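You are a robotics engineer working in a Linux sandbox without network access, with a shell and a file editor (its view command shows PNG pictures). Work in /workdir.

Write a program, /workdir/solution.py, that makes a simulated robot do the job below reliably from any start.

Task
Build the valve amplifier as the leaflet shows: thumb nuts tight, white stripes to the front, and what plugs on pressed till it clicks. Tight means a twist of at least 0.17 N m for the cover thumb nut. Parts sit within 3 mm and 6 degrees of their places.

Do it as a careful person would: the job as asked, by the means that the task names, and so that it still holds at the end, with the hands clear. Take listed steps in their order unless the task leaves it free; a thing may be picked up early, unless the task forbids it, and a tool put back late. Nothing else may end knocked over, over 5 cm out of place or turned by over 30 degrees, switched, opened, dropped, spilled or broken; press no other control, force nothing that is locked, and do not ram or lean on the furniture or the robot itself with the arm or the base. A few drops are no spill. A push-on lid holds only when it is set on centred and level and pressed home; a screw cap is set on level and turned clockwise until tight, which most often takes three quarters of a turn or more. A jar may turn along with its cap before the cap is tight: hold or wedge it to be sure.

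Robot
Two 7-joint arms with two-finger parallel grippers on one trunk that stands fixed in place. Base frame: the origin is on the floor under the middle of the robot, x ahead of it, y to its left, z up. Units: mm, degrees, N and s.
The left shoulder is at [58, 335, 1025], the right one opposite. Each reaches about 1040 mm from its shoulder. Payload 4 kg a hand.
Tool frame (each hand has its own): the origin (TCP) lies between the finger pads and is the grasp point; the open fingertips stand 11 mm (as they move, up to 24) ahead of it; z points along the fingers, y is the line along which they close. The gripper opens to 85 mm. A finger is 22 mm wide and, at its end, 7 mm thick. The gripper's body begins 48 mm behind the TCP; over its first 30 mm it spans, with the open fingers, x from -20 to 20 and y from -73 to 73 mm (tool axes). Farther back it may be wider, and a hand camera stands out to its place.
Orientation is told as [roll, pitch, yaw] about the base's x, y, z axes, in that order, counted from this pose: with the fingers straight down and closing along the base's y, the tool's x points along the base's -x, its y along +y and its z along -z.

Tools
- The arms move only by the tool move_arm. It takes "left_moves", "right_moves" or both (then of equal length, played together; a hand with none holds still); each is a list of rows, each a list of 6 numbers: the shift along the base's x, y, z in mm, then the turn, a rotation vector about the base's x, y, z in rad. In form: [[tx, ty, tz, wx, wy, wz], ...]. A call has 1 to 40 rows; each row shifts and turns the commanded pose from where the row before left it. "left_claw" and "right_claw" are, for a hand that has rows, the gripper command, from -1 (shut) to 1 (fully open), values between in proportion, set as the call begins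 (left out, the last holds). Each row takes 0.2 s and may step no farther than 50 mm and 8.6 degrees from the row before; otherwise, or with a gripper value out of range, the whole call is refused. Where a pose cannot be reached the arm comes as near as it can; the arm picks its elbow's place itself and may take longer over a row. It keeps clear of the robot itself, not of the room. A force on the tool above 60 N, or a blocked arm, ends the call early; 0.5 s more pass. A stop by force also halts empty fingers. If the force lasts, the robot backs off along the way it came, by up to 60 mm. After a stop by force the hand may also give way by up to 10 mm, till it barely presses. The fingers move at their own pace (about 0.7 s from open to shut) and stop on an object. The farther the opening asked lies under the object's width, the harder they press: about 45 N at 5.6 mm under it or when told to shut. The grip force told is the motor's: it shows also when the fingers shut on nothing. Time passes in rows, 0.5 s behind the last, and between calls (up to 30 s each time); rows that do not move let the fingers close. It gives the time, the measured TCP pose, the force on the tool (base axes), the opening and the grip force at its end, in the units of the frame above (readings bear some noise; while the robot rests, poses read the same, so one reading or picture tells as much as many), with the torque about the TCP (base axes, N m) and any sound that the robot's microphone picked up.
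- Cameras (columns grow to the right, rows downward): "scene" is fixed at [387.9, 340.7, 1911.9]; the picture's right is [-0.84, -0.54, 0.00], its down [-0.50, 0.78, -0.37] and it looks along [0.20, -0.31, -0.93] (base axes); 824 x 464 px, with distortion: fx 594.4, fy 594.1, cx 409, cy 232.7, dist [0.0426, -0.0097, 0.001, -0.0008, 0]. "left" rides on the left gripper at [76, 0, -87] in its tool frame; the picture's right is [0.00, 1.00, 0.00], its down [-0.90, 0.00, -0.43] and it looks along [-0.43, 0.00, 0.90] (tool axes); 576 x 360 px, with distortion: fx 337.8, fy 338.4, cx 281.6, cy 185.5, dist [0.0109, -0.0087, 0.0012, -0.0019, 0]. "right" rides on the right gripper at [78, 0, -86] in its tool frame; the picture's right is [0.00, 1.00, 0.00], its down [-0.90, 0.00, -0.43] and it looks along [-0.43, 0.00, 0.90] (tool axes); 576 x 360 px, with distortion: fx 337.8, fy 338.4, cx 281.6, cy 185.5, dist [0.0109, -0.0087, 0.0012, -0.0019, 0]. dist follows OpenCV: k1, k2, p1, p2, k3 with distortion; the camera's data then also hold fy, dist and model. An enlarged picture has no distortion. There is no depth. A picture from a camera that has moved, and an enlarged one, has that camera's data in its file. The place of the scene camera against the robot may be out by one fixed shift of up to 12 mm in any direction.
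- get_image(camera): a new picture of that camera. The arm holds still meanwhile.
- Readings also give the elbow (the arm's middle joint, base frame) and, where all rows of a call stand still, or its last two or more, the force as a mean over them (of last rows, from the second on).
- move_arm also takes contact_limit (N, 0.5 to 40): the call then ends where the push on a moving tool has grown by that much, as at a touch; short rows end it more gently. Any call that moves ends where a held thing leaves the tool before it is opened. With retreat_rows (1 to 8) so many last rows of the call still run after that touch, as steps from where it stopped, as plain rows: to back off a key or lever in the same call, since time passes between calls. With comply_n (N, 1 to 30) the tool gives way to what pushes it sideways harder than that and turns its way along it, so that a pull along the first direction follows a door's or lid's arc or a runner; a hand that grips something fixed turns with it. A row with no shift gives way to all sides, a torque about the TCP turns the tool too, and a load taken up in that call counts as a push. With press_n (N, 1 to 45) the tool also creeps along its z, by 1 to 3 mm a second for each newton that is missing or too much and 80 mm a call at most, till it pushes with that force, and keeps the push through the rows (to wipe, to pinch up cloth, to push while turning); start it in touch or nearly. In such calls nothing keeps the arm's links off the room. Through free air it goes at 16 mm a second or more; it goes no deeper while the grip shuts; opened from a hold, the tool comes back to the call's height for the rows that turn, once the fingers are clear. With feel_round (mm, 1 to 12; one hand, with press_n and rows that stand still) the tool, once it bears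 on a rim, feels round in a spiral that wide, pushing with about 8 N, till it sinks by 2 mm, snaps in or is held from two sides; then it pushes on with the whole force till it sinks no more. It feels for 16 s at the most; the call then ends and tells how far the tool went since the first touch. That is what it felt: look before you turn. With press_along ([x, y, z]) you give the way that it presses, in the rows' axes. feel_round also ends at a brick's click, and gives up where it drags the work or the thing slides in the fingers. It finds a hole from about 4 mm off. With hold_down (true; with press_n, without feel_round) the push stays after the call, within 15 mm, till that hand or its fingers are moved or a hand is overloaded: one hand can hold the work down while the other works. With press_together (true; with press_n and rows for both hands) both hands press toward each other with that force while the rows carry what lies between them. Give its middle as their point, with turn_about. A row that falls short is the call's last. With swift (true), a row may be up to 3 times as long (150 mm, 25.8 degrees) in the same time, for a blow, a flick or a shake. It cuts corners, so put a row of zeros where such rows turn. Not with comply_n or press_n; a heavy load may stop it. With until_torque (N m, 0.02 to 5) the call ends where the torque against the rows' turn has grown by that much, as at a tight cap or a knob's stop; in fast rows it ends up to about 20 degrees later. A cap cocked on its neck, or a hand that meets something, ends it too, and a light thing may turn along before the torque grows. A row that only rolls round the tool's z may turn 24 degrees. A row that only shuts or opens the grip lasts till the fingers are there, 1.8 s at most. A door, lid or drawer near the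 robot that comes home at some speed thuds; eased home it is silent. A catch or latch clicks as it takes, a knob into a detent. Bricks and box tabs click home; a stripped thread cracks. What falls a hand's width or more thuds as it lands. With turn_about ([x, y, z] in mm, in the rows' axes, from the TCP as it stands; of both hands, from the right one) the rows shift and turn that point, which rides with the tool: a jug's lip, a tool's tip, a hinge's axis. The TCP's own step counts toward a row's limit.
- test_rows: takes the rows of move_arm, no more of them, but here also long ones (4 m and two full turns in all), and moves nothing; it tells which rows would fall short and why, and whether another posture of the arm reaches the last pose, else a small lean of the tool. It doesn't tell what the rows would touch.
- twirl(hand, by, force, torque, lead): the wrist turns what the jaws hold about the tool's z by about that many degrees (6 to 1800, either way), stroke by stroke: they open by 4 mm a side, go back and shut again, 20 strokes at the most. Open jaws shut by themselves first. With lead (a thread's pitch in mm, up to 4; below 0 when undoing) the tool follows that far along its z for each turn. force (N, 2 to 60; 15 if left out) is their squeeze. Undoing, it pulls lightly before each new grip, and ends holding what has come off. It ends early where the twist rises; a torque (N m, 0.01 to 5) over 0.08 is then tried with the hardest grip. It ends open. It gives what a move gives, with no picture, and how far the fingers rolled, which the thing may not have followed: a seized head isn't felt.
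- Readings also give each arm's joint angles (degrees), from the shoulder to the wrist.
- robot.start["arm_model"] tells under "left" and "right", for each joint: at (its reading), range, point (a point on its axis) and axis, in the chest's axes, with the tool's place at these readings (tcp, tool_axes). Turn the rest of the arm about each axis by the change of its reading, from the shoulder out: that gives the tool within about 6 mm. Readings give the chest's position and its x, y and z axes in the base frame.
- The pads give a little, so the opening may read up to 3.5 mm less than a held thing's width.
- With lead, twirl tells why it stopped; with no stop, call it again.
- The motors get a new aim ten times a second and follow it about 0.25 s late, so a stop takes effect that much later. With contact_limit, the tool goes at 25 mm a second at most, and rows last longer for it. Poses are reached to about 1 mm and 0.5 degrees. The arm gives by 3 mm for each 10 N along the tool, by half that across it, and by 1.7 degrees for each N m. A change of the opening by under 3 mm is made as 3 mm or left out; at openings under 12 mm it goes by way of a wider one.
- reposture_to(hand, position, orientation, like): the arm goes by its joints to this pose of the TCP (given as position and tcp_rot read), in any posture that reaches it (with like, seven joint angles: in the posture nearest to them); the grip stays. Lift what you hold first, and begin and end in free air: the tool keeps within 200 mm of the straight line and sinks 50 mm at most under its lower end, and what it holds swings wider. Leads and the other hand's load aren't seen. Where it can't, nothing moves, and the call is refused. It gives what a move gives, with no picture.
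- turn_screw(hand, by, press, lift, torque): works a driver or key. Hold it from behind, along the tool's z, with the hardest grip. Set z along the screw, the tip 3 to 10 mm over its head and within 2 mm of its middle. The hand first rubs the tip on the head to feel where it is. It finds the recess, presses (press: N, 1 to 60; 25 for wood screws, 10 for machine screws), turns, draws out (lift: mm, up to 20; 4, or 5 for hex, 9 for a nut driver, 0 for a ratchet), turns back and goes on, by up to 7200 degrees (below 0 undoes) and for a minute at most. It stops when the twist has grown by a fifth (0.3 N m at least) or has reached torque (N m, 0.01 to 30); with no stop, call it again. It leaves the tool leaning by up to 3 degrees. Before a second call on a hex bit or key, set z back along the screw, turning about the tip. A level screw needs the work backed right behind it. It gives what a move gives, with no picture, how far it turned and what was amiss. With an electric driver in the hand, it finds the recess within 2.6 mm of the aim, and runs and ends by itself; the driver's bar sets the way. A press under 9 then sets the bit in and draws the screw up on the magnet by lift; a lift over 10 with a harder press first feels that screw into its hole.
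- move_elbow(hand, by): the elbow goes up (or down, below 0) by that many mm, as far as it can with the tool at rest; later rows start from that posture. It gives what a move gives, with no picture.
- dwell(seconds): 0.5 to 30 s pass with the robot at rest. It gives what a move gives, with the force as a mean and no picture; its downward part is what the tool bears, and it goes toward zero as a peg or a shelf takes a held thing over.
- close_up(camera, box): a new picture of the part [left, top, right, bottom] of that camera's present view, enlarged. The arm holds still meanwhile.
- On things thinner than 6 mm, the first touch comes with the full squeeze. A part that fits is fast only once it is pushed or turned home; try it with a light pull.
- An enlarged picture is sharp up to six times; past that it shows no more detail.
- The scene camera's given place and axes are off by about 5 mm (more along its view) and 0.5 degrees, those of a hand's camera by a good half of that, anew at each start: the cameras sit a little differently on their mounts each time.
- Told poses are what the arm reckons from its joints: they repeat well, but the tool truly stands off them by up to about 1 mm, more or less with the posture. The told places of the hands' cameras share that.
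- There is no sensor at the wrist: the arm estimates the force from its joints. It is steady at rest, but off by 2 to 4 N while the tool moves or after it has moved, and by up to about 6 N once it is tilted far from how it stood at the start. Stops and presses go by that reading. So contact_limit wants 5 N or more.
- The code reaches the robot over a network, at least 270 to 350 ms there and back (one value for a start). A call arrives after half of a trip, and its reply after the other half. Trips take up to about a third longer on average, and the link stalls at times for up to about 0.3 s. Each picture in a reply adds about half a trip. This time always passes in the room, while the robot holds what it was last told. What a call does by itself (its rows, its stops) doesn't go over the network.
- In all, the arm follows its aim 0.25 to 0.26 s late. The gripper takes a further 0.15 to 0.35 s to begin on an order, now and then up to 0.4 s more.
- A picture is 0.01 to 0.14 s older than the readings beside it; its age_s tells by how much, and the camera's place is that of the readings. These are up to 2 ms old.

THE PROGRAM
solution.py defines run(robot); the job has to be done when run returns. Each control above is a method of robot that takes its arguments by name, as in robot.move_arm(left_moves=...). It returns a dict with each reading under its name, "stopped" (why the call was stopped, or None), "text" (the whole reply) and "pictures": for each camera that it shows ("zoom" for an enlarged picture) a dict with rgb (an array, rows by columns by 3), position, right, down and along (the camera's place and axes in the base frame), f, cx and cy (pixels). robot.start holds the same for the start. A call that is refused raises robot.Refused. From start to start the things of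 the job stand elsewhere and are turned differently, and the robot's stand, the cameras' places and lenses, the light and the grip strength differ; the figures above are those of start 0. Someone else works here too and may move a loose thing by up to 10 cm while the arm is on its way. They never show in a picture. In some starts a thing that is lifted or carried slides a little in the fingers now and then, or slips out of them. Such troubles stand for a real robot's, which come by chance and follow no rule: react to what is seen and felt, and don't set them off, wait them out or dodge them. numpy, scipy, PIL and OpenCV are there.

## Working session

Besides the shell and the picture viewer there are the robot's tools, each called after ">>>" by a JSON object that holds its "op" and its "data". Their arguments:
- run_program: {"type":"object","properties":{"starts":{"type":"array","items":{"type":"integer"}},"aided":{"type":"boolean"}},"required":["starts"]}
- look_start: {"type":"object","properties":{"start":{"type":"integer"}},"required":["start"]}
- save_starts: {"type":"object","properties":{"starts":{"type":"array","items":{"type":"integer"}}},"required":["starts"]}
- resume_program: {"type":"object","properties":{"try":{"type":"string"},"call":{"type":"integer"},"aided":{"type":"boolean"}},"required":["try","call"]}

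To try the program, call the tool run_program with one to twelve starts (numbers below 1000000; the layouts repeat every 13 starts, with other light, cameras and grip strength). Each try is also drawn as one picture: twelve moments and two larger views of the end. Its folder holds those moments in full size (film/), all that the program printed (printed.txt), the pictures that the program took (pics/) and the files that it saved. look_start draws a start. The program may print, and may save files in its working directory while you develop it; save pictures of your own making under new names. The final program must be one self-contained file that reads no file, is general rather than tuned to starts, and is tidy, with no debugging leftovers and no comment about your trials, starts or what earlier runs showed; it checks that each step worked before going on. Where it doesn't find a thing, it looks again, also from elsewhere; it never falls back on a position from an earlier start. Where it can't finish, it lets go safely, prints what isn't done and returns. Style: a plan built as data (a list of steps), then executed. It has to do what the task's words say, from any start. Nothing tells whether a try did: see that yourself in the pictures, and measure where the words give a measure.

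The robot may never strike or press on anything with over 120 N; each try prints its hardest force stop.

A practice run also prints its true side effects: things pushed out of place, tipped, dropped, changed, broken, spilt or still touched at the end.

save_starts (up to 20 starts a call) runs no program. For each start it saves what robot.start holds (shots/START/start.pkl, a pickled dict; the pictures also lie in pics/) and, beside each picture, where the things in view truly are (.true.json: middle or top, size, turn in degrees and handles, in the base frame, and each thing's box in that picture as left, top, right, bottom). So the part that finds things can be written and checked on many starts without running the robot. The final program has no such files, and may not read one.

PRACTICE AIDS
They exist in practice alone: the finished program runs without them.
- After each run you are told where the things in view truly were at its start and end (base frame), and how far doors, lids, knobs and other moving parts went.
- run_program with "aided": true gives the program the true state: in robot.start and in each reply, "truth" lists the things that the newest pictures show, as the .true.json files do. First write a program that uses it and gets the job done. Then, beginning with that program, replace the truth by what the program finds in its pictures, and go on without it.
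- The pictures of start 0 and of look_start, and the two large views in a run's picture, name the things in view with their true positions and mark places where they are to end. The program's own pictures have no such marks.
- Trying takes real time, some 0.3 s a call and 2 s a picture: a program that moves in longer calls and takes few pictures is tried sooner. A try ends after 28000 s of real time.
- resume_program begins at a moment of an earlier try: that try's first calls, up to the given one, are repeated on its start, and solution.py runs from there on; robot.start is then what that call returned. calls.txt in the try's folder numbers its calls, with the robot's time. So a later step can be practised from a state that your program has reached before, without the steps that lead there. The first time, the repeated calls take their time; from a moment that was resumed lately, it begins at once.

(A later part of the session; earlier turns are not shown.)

```bash
cd /workdir; cut -c1-220 runs/018_start14/log.txt | sed -n '9,60p'; grep -n "press_n" e*.py xlib.py | cut -c1-220
```

```text
[16 v10 20s] == done; next: put on knob 1 cpu 30
[16 v10 20s] plan knob [ 610.2 -286.9  770.7] right 1.8 margin 9.0 w 26 tilts 10 10 to [628.   38.4 814.2] 0 True
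[17 v10 55s]     mv l 8 {} at [ 399.7  500.3 1081. ] err [-0.3  0.3  1. ] 0.3 F [ 1.4 -1.2 -0.9] Mz 0.02 w 40.0 q [-19   3  13  98  -6  70  34] 
[18 v10 58s]     mv r 11 {'_claw': -0.01} at [ 607.9 -287.8  819.1] err [ 0.8 -0.9 -0.5] 0.3 F [-0.9 -1.4  0. ] Mz -0.03 w 43.2 q [-10  43 -23  94  27  38 -26] 
[19 v11 58s] review knob 0 [ 610.2 -286.9  770.7] [-0.5  0.3  0.1] 0.61 51 3.6
[19 v11 58s] searched [('knob', array([ 610., -287.,  771.]), 0)]
[19 v11 58s] plan knob [ 609.7 -286.6  770.9] right 1.8 margin 9.0 w 26 tilts 10 10 to [628.   38.4 814.2] 0 True
[20 v11 61s]     mv r 1 {'_claw': -0.01} at [ 607.6 -285.9  818.7] err [ 1.   0.9 -1. ] 0.2 F [ 0.7 -1.1 -1.3] Mz -0.03 w 43.2 q [-10  43 -24  94  28  39 -23] 
[21 v12 61s] review knob 0 [ 609.7 -286.6  770.9] [-0.1  0.3 -0. ] 0.57 48 3.6
[21 v12 61s] searched [('knob', array([ 610., -286.,  771.]), 0)]
[21 v12 61s] plan knob [ 609.6 -286.3  770.8] right 1.8 margin 9.0 w 26 tilts 10 10 to [628.   38.4 814.2] 0 True
[22 v12 64s]     mv r 1 {'_claw': -0.01} at [ 606.8 -287.1  819.3] err [ 0.3 -0.4 -0.3] 0.3 F [ 0.8 -0.6 -0.3] Mz 0.07 w 43.2 q [-12  43 -25  94  28  38 -20] 
[23 v13 64s] review knob 0 [ 609.6 -286.3  770.8] [-0.  -0.2 -0. ] 0.57 48 3.6
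[23 v13 64s] searched [('knob', array([ 610., -286.,  771.]), 0)]
[23 v13 64s] plan knob [ 609.6 -286.5  770.8] right 1.9 margin 9.0 w 26 tilts 10 10 to [628.   38.4 814.2] 0 True
[24 v13 67s]     mv r 1 {'_claw': -0.01} at [ 607.  -286.6  819.8] err [0.5 0.5 0.2] 0.2 F [-0.2 -2.5  0.6] Mz 0.18 w 43.2 q [-13  44 -27  94  29  39 -16] 
[25 v14 67s] review knob 0 [ 609.6 -286.5  770.8] [0.1 0.  0. ] 0.57 48 3.6
[25 v14 67s] searched [('knob', array([ 610., -286.,  771.]), 0)]
[25 v14 67s] plan knob [ 609.8 -286.5  770.8] right 1.8 margin 9.0 w 26 tilts 10 10 to [628.   38.4 814.2] 0 True
[26 v14 70s]     mv r 1 {'_claw': -0.01} at [ 608.  -287.4  818.9] err [ 1.4 -0.6 -0.7] 0.2 F [-0.9 -1.6  0.3] Mz 0.07 w 43.2 q [-11  44 -25  94  28  38 -20] 
[27 v15 70s] review knob 0 [ 609.8 -286.5  770.8] [-0.1  0.   0. ] 0.6 50 3.5
[27 v15 70s] searched [('knob', array([ 610., -286.,  771.]), 0)]
[27 v15 70s] plan knob [ 609.6 -286.4  770.9] right 1.8 margin 9.0 w 26 tilts 10 10 to [628.   38.4 814.2] 0 True
[28 v15 74s]     mv r 1 {'_claw': -0.01} at [ 606.8 -287.   818.6] err [ 0.3 -0.2 -1.1] 0.4 F [ 0.1 -1.3  0.6] Mz -0.01 w 43.2 q [-12  44 -26  94  28  38 -19] 
[29 v16 74s] review knob 0 [ 609.6 -286.4  770.9] [ 0.1  0.1 -0. ] 0.58 48 3.6
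[29 v16 74s] searched [('knob', array([ 610., -286.,  771.]), 0)]
[29 v16 74s] plan knob [ 609.8 -286.3  770.8] right 1.8 margin 9.0 w 26 tilts 10 10 to [628.   38.4 814.2] 0 True
[30 v16 77s]     mv r 1 {'_claw': -0.01} at [ 606.4 -286.7  820.4] err [-0.3  0.   0.8] 0.4 F [-1.7 -0.4 -1.3] Mz 0.06 w 43.2 q [-12  43 -25  94  28  38 -20] 
[31 v17 77s] review knob 0 [ 609.8 -286.3  770.8] [ 0.1 -0.1  0. ] 0.59 49 3.7
[31 v17 77s] searched [('knob', array([ 610., -286.,  771.]), 0)]
[31 v17 77s] plan knob [ 609.9 -286.5  770.8] right 1.8 margin 9.0 w 26 tilts 10 10 to [628.   38.4 814.2] 0 True
[32 v17 80s]     mv r 1 {'_claw': -0.01} at [ 607.4 -287.2  818.7] err [ 0.6 -0.3 -0.9] 0.2 F [-0.9 -1.4 -0.1] Mz 0.01 w 43.2 q [-12  44 -25  94  28  38 -19] 
[33 v18 80s] review knob 0 [ 609.9 -286.5  770.8] [-0.3  0.1  0. ] 0.57 47 3.6
[33 v18 80s] searched [('knob', array([ 610., -286.,  771.]), 0)]
[33 v18 80s] PRINT   the knob could not be made out
[33 v18 80s] plan knob [ 609.6 -286.3  770.9] right 1.8 margin 9.0 w 26 tilts 10 10 to [628.   38.4 814.2] 0 True
[34 v18 83s]     mv r 1 {'_claw': -0.01} at [ 606.6 -286.1  819.9] err [0.2 0.3 0.2] 0.2 F [-0.3 -2.5 -0.2] Mz 0.09 w 43.2 q [ -9  43 -22  94  26  38 -26] 
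[35 v19 83s] review knob 0 [ 609.6 -286.3  770.9] [ 0.2 -0.2 -0. ] 0.59 49 3.6
[35 v19 83s] searched [('knob', array([ 610., -286.,  771.]), 0)]
[35 v19 83s] plan knob [ 609.8 -286.5  770.8] right 1.8 margin 9.0 w 26 tilts 10 10 to [628.   38.4 814.2] 0 True
[36 v19 86s]     mv r 1 {'_claw': -0.01} at [ 607.  -286.2  818.5] err [ 0.4  0.1 -1.2] 0.2 F [-0.1 -1.6  0.4] Mz 0.13 w 43.2 q [ -8  43 -21  94  26  38 -29] 
[37 v20 86s] review knob 0 [ 609.8 -286.5  770.8] [-0.1  0.  -0. ] 0.61 51 3.6
[37 v20 86s] searched [('knob', array([ 610., -286.,  771.]), 0)]
[37 v20 86s] plan knob [ 609.6 -286.5  770.8] right 1.8 margin 9.0 w 26 tilts 10 10 to [628.   38.4 814.2] 0 True
[38 v20 89s]     mv r 1 {'_claw': -0.01} at [ 607.4 -286.   818.9] err [ 0.9  0.  -0.7] 0.2 F [-0.3 -2.2 -0.1] Mz 0.02 w 43.2 q [ -6  42 -19  94  25  38 -34] 
[39 v21 89s] review knob 0 [ 609.6 -286.5  770.8] [0.  0.1 0. ] 0.6 50 3.6
[39 v21 89s] searched [('knob', array([ 610., -286.,  771.]), 0)]
[39 v21 89s] plan knob [ 609.6 -286.3  770.8] right 1.8 margin 9.0 w 26 tilts 10 10 to [628.   38.4 814.2] 0 True
[40 v21 92s]     mv r 1 {'_claw': -0.01} at [ 606.9 -286.1  819.7] err [ 0.4 -0.4  0. ] 0.1 F [ 0.  -2.3 -0.2] Mz 0.11 w 43.2 q [ -5  42 -17  94  24  38 -37] 
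[41 v22 92s] review knob 0 [ 609.6 -286.3  770.8] [ 0.2 -0.  -0. ] 0.6 51 3.6
[41 v22 92s] searched [('knob', array([ 610., -286.,  771.]), 0)]
[41 v22 92s] plan knob [ 609.8 -286.3  770.8] right 1.8 margin 9.0 w 26 tilts 10 10 to [628.   38.4 814.2] 0 True
e3.py:64:        x.say('press',h,h.follow([h.aim]*5,press_n=f,press_along=[0,0,-1]))
e4.py:51:            x.say('feel',h,h.follow([h.aim]*3,press_n=30,press_along=[0,0,-1],feel_round=4)); print('  height',h.pose[2,3]-P[2,3])
e4.py:54:                x.say('press',h,h.follow([h.aim]*5,press_n=f,press_along=[0,0,-1])); print('  height',h.pose[2,3]-P[2,3])
e4.py:58:                x.say('twist',h,h.follow([turn(Z,a*i/4,h.aim[:3,3])@h.aim for i in range(1,5)]+[turn(Z,a,h.aim[:3,3])@h.aim]*3,press_n=15,press_along=[0,0,-1])); print('  height',h.pose[2,3]-P[2,3])
e4.py:59:            x.say('feel',h,h.follow([h.aim]*3,press_n=40,press_along=[0,0,-1],feel_round=4)); print('  height',h.pose[2,3]-P[2,3])
e4.py:73:        x.say('press',h,h.follow([h.aim]*5,press_n=f,press_along=[0,0,-1])); print('  height',h.pose[2,3]-P[2,3])
```

```bash
cd /workdir; cat src/53_find.py
```

```text
# ---------------------------------------------------------------------------
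# Finding things by their colours
# ---------------------------------------------------------------------------

def tones(rgb):
    """Brightness and two hues, on a scale on which they vary evenly."""
    r, g, b = np.log(np.maximum(rgb, 0) + 25).T
    return (r + g + b) / 3, r - g, g - b


def likelihoods(rgb, names=MATERIAL):
    """For each material, the log-likelihood that each of these pixels shows it."""
    seen, odds = tones(rgb), np.full((len(names), len(rgb)), -2.5, np.float32)
    for row, name in zip(odds, names):
        for rank, look in enumerate(np.float32(LOOKS[name])):
            misfit = sum(((value - usual) / spread) ** 2 for value, usual, spread in zip(seen, tones(look[:3]), look[3:]))
            np.maximum(row, -np.log(look[3:]).sum() - 3.5 * np.log1p(misfit / 4) - min(rank, 1), out=row)
    return odds


def colour_balance(views):
    """The factors that give the mat its usual colour in the pictures of one camera."""
    rgb = np.vstack([view.rgb[::5, ::5].reshape(-1, 3) for view in views])
    usual = PALETTE[MATERIAL["mat"]]

    def mat_pixels(balance):
        odds = likelihoods(rgb * balance, ("mat", "table", "plate"))
        return (odds[0] > np.maximum(odds[1:].max(0), 5)) & (rgb @ balance > 330), odds.max(0).sum()

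    trials = np.float32([np.exp(light + np.array([red, 0, blue])) for light in (-0.3, -0.15, 0, 0.15, 0.3)
                         for red in (-0.1, -0.05, 0, 0.05, 0.1) for blue in (-0.16, -0.08, 0, 0.08, 0.16)])
    balance = max(trials, key=lambda trial: mat_pixels(trial)[1])
    for _ in range(3):
        mat = mat_pixels(balance)[0]
        balance = usual / np.median(rgb[mat], axis=0) if mat.mean() > 0.02 else balance
    return balance


class Evidence:
    """What the pixels of a view look like, against what is so far believed to be in each."""

    def __init__(self, view):
        self.view, self.eye = view, view.eye.astype(np.float32)
        self.size = (view.size + 1) // 2
        self.odds = likelihoods(view.rgb[::2, ::2].reshape(-1, 3))
        self.rays = view.rays(2 * np.indices(self.size[::-1])[::-1].reshape(2, -1).T)
        self.masked = np.isfinite(trace(view.hands, view.eye, self.rays)[0]).reshape(self.size[::-1])
        self.begin()

    def begin(self, scene=None):
        """Believes in bare ground and in what the scene holds. The hands and foreign things tell nothing."""
        odds = self.odds[[MATERIAL["mat"], MATERIAL["table"]]]
        self.believed, self.depth = odds.max(0), np.full(len(self.rays), 5000, np.float32)
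        blind = ndimage.binary_dilation(self.masked, iterations=3).ravel()
        if scene:
            drop = (scene.table.pose[2, 3] - self.eye[2]) / np.minimum(self.rays[:, 2:], -1e-3)
            spots = cells(self.eye + drop * self.rays)
            blind |= scene.foreign[spots]
            self.believed = np.select([scene.off_mat[spots] < -12, scene.off_mat[spots] > 15], odds, self.believed)
            for body in [scene.chassis, *scene.things]:
                self.explain(body)
        self.depth[blind] = 0

    def locate(self, points):
        """The flat index of the pixel of each point, and whether the view holds it."""
        p = (points - self.eye) @ self.view.pose[:3, :3].astype(np.float32)
        scale = np.float32(self.view.f / 2) / np.maximum(p[..., 2], 1)
        u, v = ((p[..., k] * scale + np.float32(self.view.centre[k] / 2 + 1.5)).astype(np.int32) - 1 for k in (0, 1))
        inside = (u >= 0) & (u < self.size[0]) & (v >= 0) & (v < self.size[1])
        return (v * self.size[0] + u) * inside, inside

    def explain(self, body):
        """Takes the body as found."""
        depth, material, _ = trace([body], self.view.eye, self.rays)
        nearer = np.flatnonzero(depth < self.depth)
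        self.depth[nearer], self.believed[nearer] = depth[nearer], self.odds[material[nearer], nearer]

    def gain(self, shape, poses, spacing):
        """For each pose: how much better a shape there explains the view (log-likelihood by mm2)."""
        gains = np.zeros(len(poses), np.float32)
        near = np.flatnonzero(self.view.shows(self.view.project(poses[:, :3, 3]), -40))
        points, normals, materials, areas = shape.skin(spacing)
        for chunk in np.array_split(near, 1 + len(near) * len(points) // 300000):
            places = carried(poses[chunk], points)
            index, inside = self.locate(places)
            to_eye = np.einsum("kij,ki->kj", poses[chunk, :3, :3], self.eye - poses[chunk, :3, 3])
            span = np.sqrt(np.einsum("knj,knj->kn", places - self.eye, places - self.eye))
            facing = (to_eye @ normals.T - np.sum(points * normals, 1)) / span
            weight = np.maximum(facing, 0) * areas * (inside & (span < self.depth[index] + 2))
            weight *= (points[:, 2] >= 0) | (poses[chunk, 2, 2, None] < 0.8)  # pins stand in a holder
            odds = self.odds[materials, index] - self.believed[index]
            gains[chunk] = np.sum(weight * odds.clip(np.float32(-3.5) + 2 * SHINY[materials], 5), 1)
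        return gains


def total_gain(evidence, shape, poses, spacing):
    return sum(one.gain(shape, np.asarray(poses), spacing) for one in evidence)


def climb(evidence, body, spacing, steps):
    """Moves a body uphill in its gain, by steps of (shift, lift, yaw, tilt). Gives its pose."""
    T = body.pose
    for step in steps:
        sizes = np.r_[step[0], step[0], step[1], np.radians([step[3], step[3], step[2]])]
        moves = [move for move in np.vstack([np.diag(sizes), -np.diag(sizes)]) if move.any()]
        for _ in range(5):
            poses = [T] + [twist(move, apply(T, body.shape.middle)) @ T for move in moves]
            gains = total_gain(evidence, body.shape, poses, spacing)
            if gains[1:].max() <= gains[0]:
                break
            T = poses[gains.argmax()]
    return T


def seen_as(evidence, materials, height):
    """For each view and each cell of the map at this height: its likeness to these materials, and whether it shows."""
    places = np.dstack([MAP_PLACES, np.broadcast_to(height, MAP_SIZE)]).astype(np.float32)
    odds, shown = [], []
    for one in evidence:
        index, inside = one.locate(places)
        odds.append(np.stack([one.odds[MATERIAL[name], index] for name in materials]))
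        shown.append(inside & (one.depth[index] > 0))
    return np.stack(odds, 1), np.stack(shown)


def opened(mask, radius):
    return cv2.morphologyEx(mask.astype(np.uint8), cv2.MORPH_OPEN, disc(radius)) > 0


def find_chassis(evidence, table):
    """The chassis as these views show it, or None."""
    height = table + MAT_THICKNESS + PLATE_HEIGHT
    (plate, mat), shown = seen_as(evidence, ("plate", "mat"), height)
    votes = np.sum(shown * np.where(plate > np.maximum(mat, 2), 1, -1), 0) > 0
    crowd = cv2.GaussianBlur(votes.astype(np.float32), (0, 0), 70 / CELL)
    middle = np.r_[MAP_PLACES.reshape(-1, 2)[crowd.argmax()], height]
    poses = np.array([offset @ shift(middle) @ turn(Z, yaw) for offset in lattice((45, 45, 0), 15)
                      for yaw in range(0, 180, 6)])
    start = poses[total_gain(evidence, CHASSIS, poses, 22).argmax()]
    views, fits = [one.view for one in evidence], []
    for T in (start, start @ turn(Z, 180)):
        T = climb(evidence, Body(CHASSIS, T), 9, [(8, 0, 3, 0), (4, 4, 1.5, 0), (2, 2, 0.7, 0)])
        fits.append(fit_edges(views, Body(CHASSIS, T), belief((6, 6, 6), (0.02, 0.02, 3)), reaches=(4, 2.5, 1.5), spacing=5))
    best = max(fits, key=lambda fit: fit.support)
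    return Body(CHASSIS, best.pose) if best.support > 0.4 else None


def camera_turns(groups, chassis):
    """For each group of views, the turn of its camera about the fingers with which all agree on the chassis."""
    size = 6 + 3 * len(groups)
    normal, right = np.eye(size) / np.radians(0.3) ** 2, np.zeros(size)
    normal[:6, :6] = belief(20, (0.03, 0.03, 5))
    for number, views in enumerate(groups):
        for view in views:
            fit = fit_edges([view], chassis, belief(6, 1), reaches=(4, 2.5, 1.5, 1), spacing=4)
            if fit.support > 0.5 and fit.count > 60:
                R, J = view.pose[:3, :3], np.eye(6, size)
                lever = chassis.middle - view.hands[0].pose[:3, 3]
                J[:, 6 + 3 * number:9 + 3 * number] = -np.vstack([np.cross(R.T, lever).T, R])
                weight = np.linalg.inv(np.linalg.inv(fit.information + belief(20, 5)) + np.linalg.inv(belief(0.7, 0.1)))
                normal += J.T @ weight @ J
                right += J.T @ weight @ motion(chassis.pose, fit.pose, chassis.middle)
    return np.linalg.solve(normal, right)[6:].reshape(-1, 3)


def best_span(coordinates, scores):
    """The stretch of a coordinate over which the scores add up to most, and that sum."""
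    order = np.argsort(coordinates)
    sums = np.cumsum(scores[order])
    end = np.argmax(sums - np.minimum.accumulate(sums))
    begin = np.argmin(sums[:end + 1])
    return coordinates[order[[begin, end]]], sums[end] - sums[begin]


def find_mat(evidence, table):
    """The mat as a body, and the map of where bare table or mat shows."""
    (mat, wood), shown = seen_as(evidence, ("mat", "table"), table + MAT_THICKNESS)
    votes = np.sum(shown * (np.maximum(mat, wood) > 2) * np.clip(mat - wood, -2, 1), 0)[::2, ::2]
    places, votes, options = MAP_PLACES[::2, ::2][votes != 0], votes[votes != 0], []
    for yaw in range(-10, 11):
        along = places @ turn(Z, yaw)[:2, :2]
        spans = np.array([[-np.inf, np.inf], np.median(along[votes > 0, 1]) + np.array([-250, 250])])
        for k in (0, 1, 0):
            within = (spans[1 - k, 0] <= along[:, 1 - k]) & (along[:, 1 - k] <= spans[1 - k, 1])
            spans[k], total = best_span(along[within, k], votes[within])
        options.append((total, yaw, spans))
    _, yaw, spans = max(options, key=lambda option: option[0])
    slab = Shape(boxes=[((*spans[:, 0] - [0, 2], 0), (*spans[:, 1] + [2, 0], MAT_THICKNESS), "bore", "mat")])
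    return Body(slab, shift(0, 0, table) @ turn(Z, yaw)), opened(np.any(shown & (wood > 2), 0), 4)


@dataclass(eq=False)
class Thing(Body):
    """A loose or mounted thing. Its shape is the plain one for as long as its stripe has not been seen."""
    kind: Kind = None
    mounted: bool = False

    @property
    def upright(self):
        return lean(self.pose) < 35


class Scene:
    """What is known of the table and of all that stands on it."""

    def __init__(self, evidence, chassis):
        self.chassis, self.things = chassis, []
        table = chassis.pose[2, 3] - PLATE_HEIGHT - MAT_THICKNESS
        self.mat, wood = find_mat(evidence, table)
        self.table = Body(Shape(boxes=[((0, -1000, -20), (1500, 1000, 0), "table", "table")]), shift(0, 0, table))
        spots = apply(inverse(self.mat.pose), np.dstack([MAP_PLACES, np.zeros(MAP_SIZE)]))
        self.off_mat = np.maximum(self.mat.shape.low - spots, spots - self.mat.shape.high)[..., :2].max(-1)
        self.ground = (table + MAT_THICKNESS * (self.off_mat < 1)).astype(np.float32)
        patches, _ = ndimage.label(opened(~wood & (self.off_mat > 0), 36))
        self.foreign = (patches > 0) & (np.bincount(patches.ravel())[patches] > (150 / CELL) ** 2)  # clutter or floor
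        behind = (spots[..., 0] > self.mat.shape.high[0] + 8) & ~wood
        self.foreign = ndimage.binary_dilation(self.foreign, iterations=40, mask=self.foreign | behind)
        clutter = self.foreign & (MAP_PLACES[..., 0] > self.mat.middle[0])
        self.barrier = self.ground + np.minimum(2 * CELL * ndimage.distance_transform_edt(clutter), 250).astype(np.float32)
        self.range = self.off_mat + 1000 * ndimage.binary_erosion(self.foreign, disc(12))  # how far out things lie

    def bodies(self, *but):
        return [self.chassis, self.mat, self.table, *(thing for thing in self.things if thing not in but)]

    def terrain(self, *but, extra=()):
        return Terrain(self.barrier, [self.chassis, *extra, *(thing for thing in self.things if thing not in but)])

    def move_chassis(self, T):
        """Takes the chassis to be at this pose, with all that is on it. Gives the motion."""
        moved = T @ inverse(self.chassis.pose)
        for body in [self.chassis, *(thing for thing in self.things if thing.mounted)]:
            body.pose = moved @ body.pose
        return moved

    def floor(self, points):
        """The height of the table, the mat or the chassis' plate under these points."""
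        on_plate = np.all(np.abs(apply(inverse(self.chassis.pose), points)[..., :2]) < CHASSIS.high[:2], -1)
        return np.where(on_plate, self.chassis.pose[2, 3], self.ground[cells(points)])

    def settled(self, thing):
        """The thing's pose if it rests on level ground, else the pose that it has; and how far to trust it."""
        axis = thing.pose[:3, 2]
        rest = Z * np.sign(axis[2]) if abs(axis[2]) > 0.7 else unit(axis * [1, 1, 0])
        T = twist(np.r_[0, 0, 0, swing(axis, rest)], thing.middle) @ thing.pose
        points = apply(T, thing.kind.shape.hull(4))
        in_ring = thing.kind.plug and thing.upright
        foot = T[2, 3] - RING_HEIGHT if in_ring else points[:, 2].min()
        contact = points[points[:, 2] < points[:, 2].min() + 3.5]
        heights = self.floor(np.vstack([contact + 4 * way for way in (X, Y, -X, -Y)]))
        rough = heights.max() > self.ground.max() + 1 or np.ptp(heights) > 1 or (foot - heights[0] > 7 and not in_ring)
        if rough or (thing.kind.shape is COVER and rest[2] == 0):
            return thing.pose, belief(4, (7, 7, 12))
        tilt = 0.4 if rest[2] else 2.5
        return shift(0, 0, heights[0] - foot) @ T, belief((4, 4, 0.5), (tilt, tilt, 12))

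    def fit(self, thing, views, reach=4.5):
        """The fit of a thing that lies within this reach of where it is thought to be."""
        (T, prior), others = self.settled(thing), self.bodies(thing)
        T = slide_to_edges(views, Body(thing.shape, T), lattice((reach, reach, 0), 1.5), others)
        return fit_edges(views, Body(thing.shape, T), prior, others, (2.5, 1.5, 0.8))

    def seeds(self, evidence, within):
        """Spots at which the views see something that they don't explain."""
        places = np.dstack([MAP_PLACES, self.ground])[::2, ::2]
        places[..., 2] = self.floor(places) + 8
        votes = np.zeros(places.shape[:2], np.float32)
        for one in evidence:
            index, inside = one.locate(places.astype(np.float32))
            strange = (one.odds.max(0) - one.believed > 1.5)[index]
            votes += inside * (np.linalg.norm(places - one.eye, axis=2) < one.depth[index]) * (2.0 * strange - 0.99)
        busy = cv2.GaussianBlur((votes > 0).astype(np.float32), (0, 0), 2.2) > 0.22
        return (places - 8 * Z)[busy & (self.range[::2, ::2] < within) & (np.indices(busy.shape).sum(0) % 2 == 0)]

    def guesses(self, evidence, kind, spots):
        """Distinct poses at which a thing of this kind may be."""
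        shape, rests = kind.shape.plain, np.array(kind.rests(), np.float32)
        poses = np.tile(rests, (len(spots), 1, 1, 1))
        poses[..., :3, 3] += spots[:, None]
        gains = total_gain(evidence, shape, poses.reshape(-1, 4, 4), shape.radius / 2.2).reshape(poses.shape[:2])
        leading = (gains >= np.sort(gains)[:, -min(3, len(rests)), None]) & (gains > 0.3 * kind.least_gain)
        poses = poses[leading | ((np.abs(rests[:, 2, 2]) > 0.9) & (gains > -kind.least_gain))]
        gains = total_gain(evidence, shape, poses, min(shape.radius / 4.5, 8))
        poses, distinct = poses[np.argsort(-gains)[:np.sum(gains > 0.7 * kind.least_gain)]], []
        middles = carried(poses, shape.middle[None])[:, 0]
        while len(poses):
            distinct.append(poses[0].astype(float))
            apart = np.linalg.norm(middles - middles[0], axis=1) > 0.35 * shape.radius + 4
            other = apart | (poses[:, :3, 2] @ poses[0, :3, 2] < 0.8)
            poses, middles = poses[other], middles[other]
        return distinct + [self.chassis.pose @ seat for seat in kind.seats]

    def clashes(self, thing):
        """Whether a thing would lie well inside another."""
        points = apply(thing.pose, thing.kind.shape.skin(5)[0])
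        others = [other for other in self.things if not (other.kind.name == "ring" and thing.kind.plug and thing.upright)]
        if not any(distance(thing.pose, self.chassis.pose @ seat) < 15 for seat in thing.kind.seats):
            others.append(self.chassis)
        return any(np.mean(other.gap(points) < -3) > 0.1 for other in others
                   if np.linalg.norm(other.middle - thing.middle) < other.shape.radius + thing.shape.radius)

    def lacking(self, kind):
        return kind.count - sum(thing.kind is kind for thing in self.things)

    def ring_under(self, thing):
        """The ring in which a plug must stand, if it is not yet known."""
        foot = np.r_[thing.pose[:2, 3], self.ground[cells(thing.pose[:3, 3])]]
        known = any(other.shape is RING and np.linalg.norm(other.pose[:3, 3] - foot) < 15 for other in self.things)
        stands = thing.kind.plug and thing.upright and thing.pose[2, 3] < foot[2] + 2 * RING_HEIGHT
        return [Thing(RING, shift(foot), KINDS["ring"])] if stands and not known else []

    def search(self, evidence, within=220):
        """Adds the things that are lacking. Colours propose each, and its edges must bear it out."""
        for one in evidence:
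            one.begin(self)
        views, spots = [one.view for one in evidence], self.seeds(evidence, within)
        sought, queue, tick, merits = list(filter(self.lacking, KINDS.values())), [], itertools.count(), {}

        def offer(thing, stage, trust):
            gain = total_gain(evidence, thing.shape, [thing.pose], thing.shape.radius / 7)[0]
            if gain * max(trust, 1) > thing.kind.least_gain:
                heapq.heappush(queue, (-gain * trust, next(tick), thing, stage, trust, len(self.things)))

        for kind in sought:
            for T in self.guesses(evidence, kind, spots):
                offer(Thing(kind.shape.plain, T, kind), "guessed", 1.3)
        while queue:
            score, _, thing, stage, trust, known_then = heapq.heappop(queue)
            if self.lacking(thing.kind) < -1:
                continue
            if known_then < len(self.things):
                offer(thing, stage, trust)
            elif stage == "guessed":
                free = 0 if thing.upright and thing.kind.plug or not thing.kind.radius else 1
                thing.pose = climb(evidence, thing, thing.shape.radius / 6, [(3, 0, 8, 0), (1.5, 2 * free, 4, 6 * free)])
                offer(thing, "placed", 1.0)
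            elif self.clashes(thing):
                continue
            elif stage in ("placed", "rival"):
                fit = self.fit(thing, views)
                thing.pose = fit.pose
                if fit.support > 0.5 and fit.count > 8:
                    offer(thing, "borne out", fit.support ** 2)
                    if stage == "placed" and thing.kind.plug:
                        for kind in (kind for kind in sought if kind.plug and kind is not thing.kind):
                            offer(Thing(kind.shape.plain, thing.pose, kind), "rival", 1.0)
            else:
                for new in [thing, *self.ring_under(thing)]:
                    merits[new] = -score * trust
                    self.things.append(new)
                    for one in evidence:
                        one.explain(new)
        for thing in sorted(merits, key=merits.get):
            if self.lacking(thing.kind) < 0:
                self.things.remove(thing)
```

```bash
cd /workdir; cat src/40_view.py src/50_arm.py; cat dev.py
```

```text
# ---------------------------------------------------------------------------
# Pictures, and fitting a shape to its edges in them
# ---------------------------------------------------------------------------

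class View:
    """A picture without distortion, and the pose of its camera (x right, y down, z ahead)."""

    def __init__(self, picture):
        self.hands, self.tool, self.width = [], None, None  # the hand that took it: as a body, and as its readings
        u, _, vt = np.linalg.svd(np.c_[picture["right"], picture["down"], picture["along"]])
        self.pose = self.told = pose(u @ vt, picture["position"])
        self.f, self.centre = picture["f"], np.array([picture["cx"], picture["cy"]])
        self.rgb = cv2.GaussianBlur(np.asarray(picture["rgb"], np.float32), (0, 0), 0.7)
        self.size, self.softer = np.array(self.rgb.shape[1::-1]), {}

    @property
    def eye(self):
        return self.pose[:3, 3]

    def project(self, points):
        p = (np.asarray(points, float) - self.eye) @ self.pose[:3, :3]
        return p[..., :2] / np.maximum(p[..., 2:], 1e-3) * self.f + self.centre

    def rays(self, pixels):
        p = (np.asarray(pixels, float) - self.centre) / self.f
        return unit(np.concatenate([p, np.ones_like(p[..., :1])], -1) @ self.pose[:3, :3].T)

    def grain(self, points):
        """The size of a pixel in mm at these points."""
        return (np.asarray(points, float) - self.eye) @ self.pose[:3, 2] / self.f

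    def shows(self, pixels, margin=2):
        return np.all((pixels >= margin) & (pixels <= self.size - 1 - margin), axis=-1)

    def holds(self, body):
        """Whether some of the body may be in the picture."""
        grain = self.grain(body.middle)
        return grain > 0 and self.shows(self.project(body.middle), -body.shape.radius / grain)

    def blurred(self, pixels):
        if pixels not in self.softer:
            self.softer[pixels] = cv2.GaussianBlur(self.rgb, (0, 0), pixels)
        return self.softer[pixels]

    def sample(self, pixels, image=None):
        image = self.rgb if image is None else image
        flat = np.asarray(pixels, np.float32).reshape(-1, 2)
        padded = np.resize(flat, (-(-len(flat) // 1024), 1024, 2))
        values = cv2.remap(image, padded, None, cv2.INTER_LINEAR, borderMode=cv2.BORDER_REPLICATE)
        return values.reshape(-1, *image.shape[2:])[:len(flat)].reshape(*pixels.shape[:-1], *image.shape[2:])


class Outline:
    """The edges of a body that a view should show, with the change of colour expected across each."""

    def __init__(self, view, body, others, spacing):
        self.view = view
        local, tangents = body.shape.edges(apply(inverse(body.pose), view.eye), spacing)
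        points = apply(body.pose, local)
        keep = view.shows(view.project(points), 4) & (view.grain(points) > 0)
        self.local, self.tangents = local[keep], tangents[keep]
        points, pixels, normals = self.at(body.pose)
        grain, reach = view.grain(points), np.linalg.norm(points - view.eye, axis=1)
        beside = normals * np.maximum(0.3 / grain, 1.0)[:, None]
        (d0, m0, o0), (d1, m1, o1) = (trace([body, *others, *view.hands], view.eye, view.rays(pixels + side * beside))
                                      for side in (-1, 1))
        slack = 2.5 + 3 * grain
        own = ((o0 == 0) & (np.abs(d0 - reach) < slack + 2)) | ((o1 == 0) & (np.abs(d1 - reach) < slack + 2))
        hidden = ((o0 != 0) & (d0 < reach - 2)) | ((o1 != 0) & (d1 < reach - 2)) | (np.minimum(d0, d1) < reach - slack - 3)
        step = PALETTE[m1] - PALETTE[m0]
        vague = SHINY[m0] | SHINY[m1] | (m0 < 0) | (m1 < 0)
        clear = (m0 != m1) & (vague | (np.linalg.norm(step, axis=1) > 30))
        sides = np.c_[m0, m1]
        unsure = np.isin(sides, [MATERIAL["glass"], MATERIAL["pins"]]).any(1) & ((o0 != o1) | SHINY[sides].all(1))
        keep = own & ~hidden & clear & ~unsure
        self.local, self.tangents = self.local[keep], self.tangents[keep]
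        self.step, self.vague = unit(step[keep]), (vague | (np.abs(step.mean(1)) < 20))[keep]
        self.strength = np.where(vague, 26, np.clip(0.25 * np.linalg.norm(step, axis=1), 13, 26))[keep]

    def at(self, T):
        """The edge points with the body at this pose, their pixels and their normals in the picture."""
        points = apply(T, self.local)
        pixels = self.view.project(points)
        along = unit(self.view.project(points + 0.1 * self.tangents @ T[:3, :3].T) - pixels)
        return points, pixels, np.c_[-along[:, 1], along[:, 0]]

    def responses(self, T, reach):
        """How much the picture looks like each edge, at offsets (mm) across it."""
        points, pixels, normals = self.at(T)
        grain = self.view.grain(points)
        pitch = max(np.median(grain) * 0.7, reach / 25)
        count = int(np.ceil(reach / pitch)) + 3
        offsets = np.arange(-count, count + 1) * pitch
        spots = pixels[:, None] + normals[:, None] * (offsets / grain[:, None])[..., None]
        along = np.c_[normals[:, 1], -normals[:, 0]][:, None]
        colours = sum(self.view.sample(spots + k * along) for k in (-1.5, 0, 1.5)) / 3
        change = (colours[:, 4:] - colours[:, :-4] + colours[:, 3:-1] - colours[:, 1:-3]) / 1.5
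        signed = np.maximum(np.einsum("ijk,ik->ij", change, self.step), 0)
        response = np.where(self.vague[:, None], 0.7 * np.linalg.norm(change, axis=2), signed)
        return offsets[2:-2], response * self.view.shows(spots[:, 2:-2])

    def measure(self, T, reach):
        """For each edge point: the offset (mm) of the likeliest edge nearby, and its weight."""
        offsets, response = self.responses(T, reach)
        inner = response[:, 1:-1]
        peak = (inner >= response[:, :-2]) & (inner > response[:, 2:])
        merit = peak * inner / (inner + 60) * np.exp(-0.5 * (offsets[1:-1] / reach) ** 2)
        rows, best = np.arange(len(response)), merit.argmax(1) + 1
        before, here, after = (response[rows, best + k] for k in (-1, 0, 1))
        fraction = np.clip(0.5 * (after - before) / np.maximum(2 * here - before - after, 1e-6), -0.5, 0.5)
        weight = np.clip(1.3 * here / self.strength - 0.3, 0, 1) * (merit.max(1) > 0)
        return offsets[best] + fraction * (offsets[1] - offsets[0]), weight

    def jacobian(self, T, about):
        """How each edge point moves across its edge (mm) with a shift, and a turn about a point."""
        points, pixels, normals = self.at(T)
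        slant = -np.sum(normals * (pixels - self.view.centre), axis=1) / self.view.f
        across = np.c_[normals, slant] @ self.view.pose[:3, :3].T
        return np.c_[across, np.cross(points - about, across)]


@dataclass
class Fit:
    pose: np.ndarray
    support: float = 0.0  # the share of the expected edges that were seen
    count: int = 0  # how many edge points were seen
    information: np.ndarray = None  # inverse covariance of the pose, about the shape's middle


def belief(shifts, turns, axes=np.eye(3)):
    """The inverse covariance of a pose with these deviations (mm, degrees) along and about the axes."""
    frame = np.kron(np.eye(2), axes)
    return frame @ np.diag(1 / np.r_[np.broadcast_to(shifts, 3), np.radians(np.broadcast_to(turns, 3))] ** 2) @ frame.T


def fit_edges(views, body, prior, others=(), reaches=(3, 2, 1, 0.6), spacing=2.0):
    """Moves a body till its edges lie on those of the pictures. The others may hide it or lie behind it."""
    T, start, about = body.pose, body.pose, body.middle
    views = [view for view in views if view.holds(body)]
    fit = Fit(T)
    for reach in reaches:
        outlines = [Outline(view, Body(body.shape, T), others, spacing) for view in views]
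        outlines = [outline for outline in outlines if len(outline.local) > 3]
        if not outlines:
            return Fit(T)
        for _ in range(2):
            rows, offsets, weights, noise = [], [], [], []
            for outline in outlines:
                grain = np.median(outline.view.grain(apply(T, outline.local)))
                offset, weight = outline.measure(T, max(reach, 1.5 * grain))
                rows.append(outline.jacobian(T, about))
                offsets.append(offset)
                weights.append(weight)
                noise.append(np.full(len(offset), max(0.15, 0.5 * grain)))
            J, offsets, weights, noise = np.vstack(rows), *map(np.concatenate, (offsets, weights, noise))
            so_far, step = motion(start, T, about), np.zeros(6)
            for scale in (reach, reach / 2, reach / 3, reach / 4):
                misfit = (offsets - J @ step) / np.maximum(scale, noise)
                w = weights / (1 + misfit ** 2) ** 2 / (3 * np.maximum(noise, scale / 2)) ** 2
                information = J.T @ (J * w[:, None])
                step = np.linalg.solve(information + prior, J.T @ (w * offsets) - prior @ so_far)
            T = twist(step, about) @ T
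        seen = weights * (np.abs(offsets - J @ step) < 3 * noise)
        fit = Fit(T, seen.sum() / len(seen), int(seen.sum()), information)
    return fit


def slide_to_edges(views, body, motions, others=(), blur=1.0):
    """The pose, out of those that these small motions give, whose edges show best. blur is in mm."""
    poses = np.asarray(motions) @ body.pose
    scores = np.zeros(len(poses))
    for view in (view for view in views if view.holds(body)):
        outline = Outline(view, body, others, max(2.0, body.shape.radius / 30))
        if len(outline.local) > 3:
            points, _, normals = outline.at(body.pose)
            soft = max(1, blur / np.median(view.grain(points)))
            image = view.blurred(round(2 * soft) / 2)
            pixels = view.project(carried(poses, outline.local))
            change = view.sample(pixels + soft * normals, image) - view.sample(pixels - soft * normals, image)
            response = np.where(outline.vague, 0.7 * np.linalg.norm(change, axis=2), np.sum(change * outline.step, 2))
            scores += np.sum(np.tanh(response / 40) * view.shows(pixels), 1)
    return poses[scores.argmax()] if scores.any() else body.pose


def lattice(reach, pitch, axes=np.eye(3)):
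    """Shifts on a grid, up to the reach along each of the axes."""
    steps = [np.arange(-(r // pitch), r // pitch + 1) * pitch for r in np.broadcast_to(reach, 3)]
    return np.array([shift(axes @ offset) for offset in itertools.product(*steps)])


# ---------------------------------------------------------------------------
# The arms' kinematics
# ---------------------------------------------------------------------------

FINGERS_DOWN = np.diag([-1.0, 1.0, -1.0])


def tool_pose(position, yaw=0.0, tilt=0.0):
    """Fingers down, then tilted so that the wrist comes over to the camera's side, then turned."""
    return shift(position) @ turn(Z, yaw) @ turn(Y, -tilt) @ pose(FINGERS_DOWN)


def swing(a, b):
    """The rotation vector of the shortest turn from one direction to another."""
    axis = np.cross(a, b)
    return unit(axis) * np.arctan2(np.linalg.norm(axis), a @ b)


def blend(A, B, long_way=False, step=45.0, step_angle=8.2):
    """Evenly spaced poses from A (left out) to B: the z axis swings over while the tool rolls about it."""
    over = swing(A[:3, 2], B[:3, 2])
    roll = np.radians(heading((cv2.Rodrigues(over)[0] @ A[:3, :3]).T @ B[:3, 0]))
    roll -= np.copysign(2 * np.pi, roll) * long_way
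    degrees = np.degrees(np.hypot(np.linalg.norm(over), roll))
    count = max(1, int(np.ceil(max(distance(A, B) / step, degrees / step_angle))))
    return [pose(cv2.Rodrigues(s * over)[0] @ A[:3, :3] @ cv2.Rodrigues(s * roll * Z)[0],
                 A[:3, 3] + s * (B[:3, 3] - A[:3, 3])) for s in np.arange(1, count + 1) / count]


def euler_zyz(R):
    """Both sets of z-y-z angles (degrees) of these rotations, along a new first axis."""
    a = np.stack([np.arctan2(R[..., 1, 2], R[..., 0, 2]), np.arccos(np.clip(R[..., 2, 2], -1, 1)),
                  np.arctan2(R[..., 2, 1], -R[..., 2, 0])], -1)
    return np.degrees(np.stack([a, a * [1, -1, 1] + [np.pi, 0, np.pi]]))


class Kinematics:
    """A seven-joint arm: ball shoulder, elbow, ball wrist."""

    def __init__(self, model, chest):
        self.points, self.axes = apply(chest, model["point"]), np.array(model["axis"]) @ chest[:3, :3].T
        self.tool = chest @ pose(np.transpose(model["tool_axes"]), model["tcp"])
        for i in reversed(range(7)):  # undo the joints, which leaves the arm stretched upward
            back = turn(self.axes[i], -model["at"][i], self.points[i])
            self.points[i + 1:] = apply(back, self.points[i + 1:])
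            self.axes[i + 1:] = self.axes[i + 1:] @ back[:3, :3].T
            self.tool = back @ self.tool
        self.signs = np.sign(self.axes.sum(1))
        self.limits = np.array(model["range"], float)
        self.shoulder = self.points[1]
        self.upper, self.fore, self.hand = np.diff([*self.points[[1, 3, 5], 2], self.tool[2, 3]])

    def forward(self, q):
        """The tool's pose, the Jacobian (mm and rad per rad) and the elbow at these joint angles."""
        T, points, axes = np.eye(4), np.zeros((7, 3)), np.zeros((7, 3))
        for i in range(7):
            points[i], axes[i] = apply(T, self.points[i]), T[:3, :3] @ self.axes[i]
            T = T @ turn(self.axes[i], q[i], self.points[i])
        T = T @ self.tool
        return T, np.vstack([np.cross(axes, T[:3, 3] - points).T, axes.T]), points[3]

    def ease(self, q, elbow):
        """How far (degrees) a posture is from joint stops, a straight elbow or wrist, and the table."""
        stops = np.minimum(q - self.limits[:, 0], self.limits[:, 1] - q).min(-1)
        return np.minimum.reduce([stops, q[..., 3] - 12, np.abs(q[..., 5]) - 4, (elbow[..., 2] - 1020) / 5])

    def follow(self, q, path):
        """The joint angles at the end of a path that is followed with the least motion, and the least ease."""
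        q, least = np.array(q, float), np.inf
        weights = np.r_[1, 1, 1, 300, 300, 300]
        for goal in path:
            for _ in range(6):
                T, J, elbow = self.forward(q)
                error = weights * np.r_[goal[:3, 3] - T[:3, 3], rotvec(goal[:3, :3] @ T[:3, :3].T)]
                if np.linalg.norm(error) < 1.5:
                    break
                J = J * weights[:, None]
                q += np.degrees(J.T @ np.linalg.solve(J @ J.T + 100 * np.eye(6), error))
            else:
                return q, -90.0
            least = min(least, self.ease(q, elbow))
        return q, least

    def postures(self, goals):
        """For each goal: joint angles for a range of elbow places and both wrist flips, and their ease."""
        goals = np.asarray(goals)
        to_wrist = goals[:, :3, 3] - self.hand * goals[:, :3, 2] - self.shoulder
        span = np.linalg.norm(to_wrist, axis=1)[:, None, None]
        line = unit(to_wrist)[:, None]
        side = unit(np.cross(Z, line))
        swivel = np.radians(np.arange(-84, 85, 12))[:, None]
        out = np.cross(line, side) * np.cos(swivel) + side * np.sin(swivel)
        cosine = np.clip((span ** 2 + self.upper ** 2 - self.fore ** 2) / (2 * span * self.upper), -1, 1)
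        upper = line * cosine + out * np.sqrt(1 - cosine ** 2)
        fore = unit(to_wrist[:, None] - self.upper * upper)
        hinge = np.cross(out, line)
        frame = [np.stack([np.cross(hinge, link), hinge, link], -1) for link in (upper, fore)]
        bend = np.degrees(np.arccos(np.clip(np.sum(upper * fore, -1), -1, 1)))[..., None]
        wrist = euler_zyz(frame[1].swapaxes(-1, -2) @ (goals[:, :3, :3] @ self.tool[:3, :3].T)[:, None])
        trunk = np.concatenate([euler_zyz(frame[0])[0], bend], -1)
        q = wrap(np.concatenate([np.stack([trunk, trunk]), wrist], -1) * self.signs)
        return q, self.ease(q, np.stack([self.shoulder + self.upper * upper] * 2))
import glob,pickle,sys,time
def load(upto='99'):
    g={'__name__':'devmod'}
    import types
    m=types.ModuleType('devmod'); sys.modules['devmod']=m
    src=''.join(open(f).read() for f in sorted(glob.glob('/workdir/src/*.py')) if f.split('/')[-1][:2]<=upto)
    open('/tmp/all.py','w').write(src)
    exec(compile(src,'/tmp/all.py','exec'),m.__dict__)
    return {k:v for k,v in m.__dict__.items() if not k.startswith('__')}
def overlay(G,view,bodies,others=(),S=2,spacing=1.5,fine=True):
    import cv2,numpy as np
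    im=cv2.resize(np.clip(view.rgb,0,255).astype('u1'),None,fx=S,fy=S,interpolation=cv2.INTER_CUBIC)
    for b in bodies:
        o=G['Outline'](view,b,[x for x in others if x is not b],spacing)
        if len(o.local)<2: continue
        P,px,n=o.at(b.pose); off,w=o.measure(b.pose,1.0); g=view.grain(P)
        for p,nn,f,ww,gg in zip(px,n,off,w,g):
            ok=ww>0.3 and abs(f)<max(.45,1.5*gg)
            cv2.circle(im,tuple(((p+.5)*S*16-8).astype(int)),16,(0,255,0) if ok else (255,0,255),-1,cv2.LINE_AA,4)
    return im
def save(name,ims,cols=2):
    import cv2,numpy as np
    H=max(i.shape[0] for i in ims);W=max(i.shape[1] for i in ims)
    rows=(len(ims)+cols-1)//cols
    M=np.zeros((rows*H,cols*W,3),'u1')
    for k,i in enumerate(ims): M[k//cols*H:k//cols*H+i.shape[0],k%cols*W:k%cols*W+i.shape[1]]=i
    cv2.imwrite('/workdir/view/'+name+'.png',M[...,::-1])
def survey(L):
    import cv2
    f=glob.glob(f'/workdir/runs/01[56]_start{104+L}/survey.pkl')[0]
    D=pickle.load(open(f,'rb'))
    for d in D: d['pic']['rgb']=cv2.imdecode(d['pic'].pop('png'),cv2.IMREAD_COLOR)
    return D
def truths(D):
    import numpy as np
    out=[]
    for d in D:
        for t in d['truth'] or []:
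            if not any(o['name']==t['name'] and np.linalg.norm(np.subtract(o['centre'],t['centre']))<12 for o in out): out.append(t)
    return out
```

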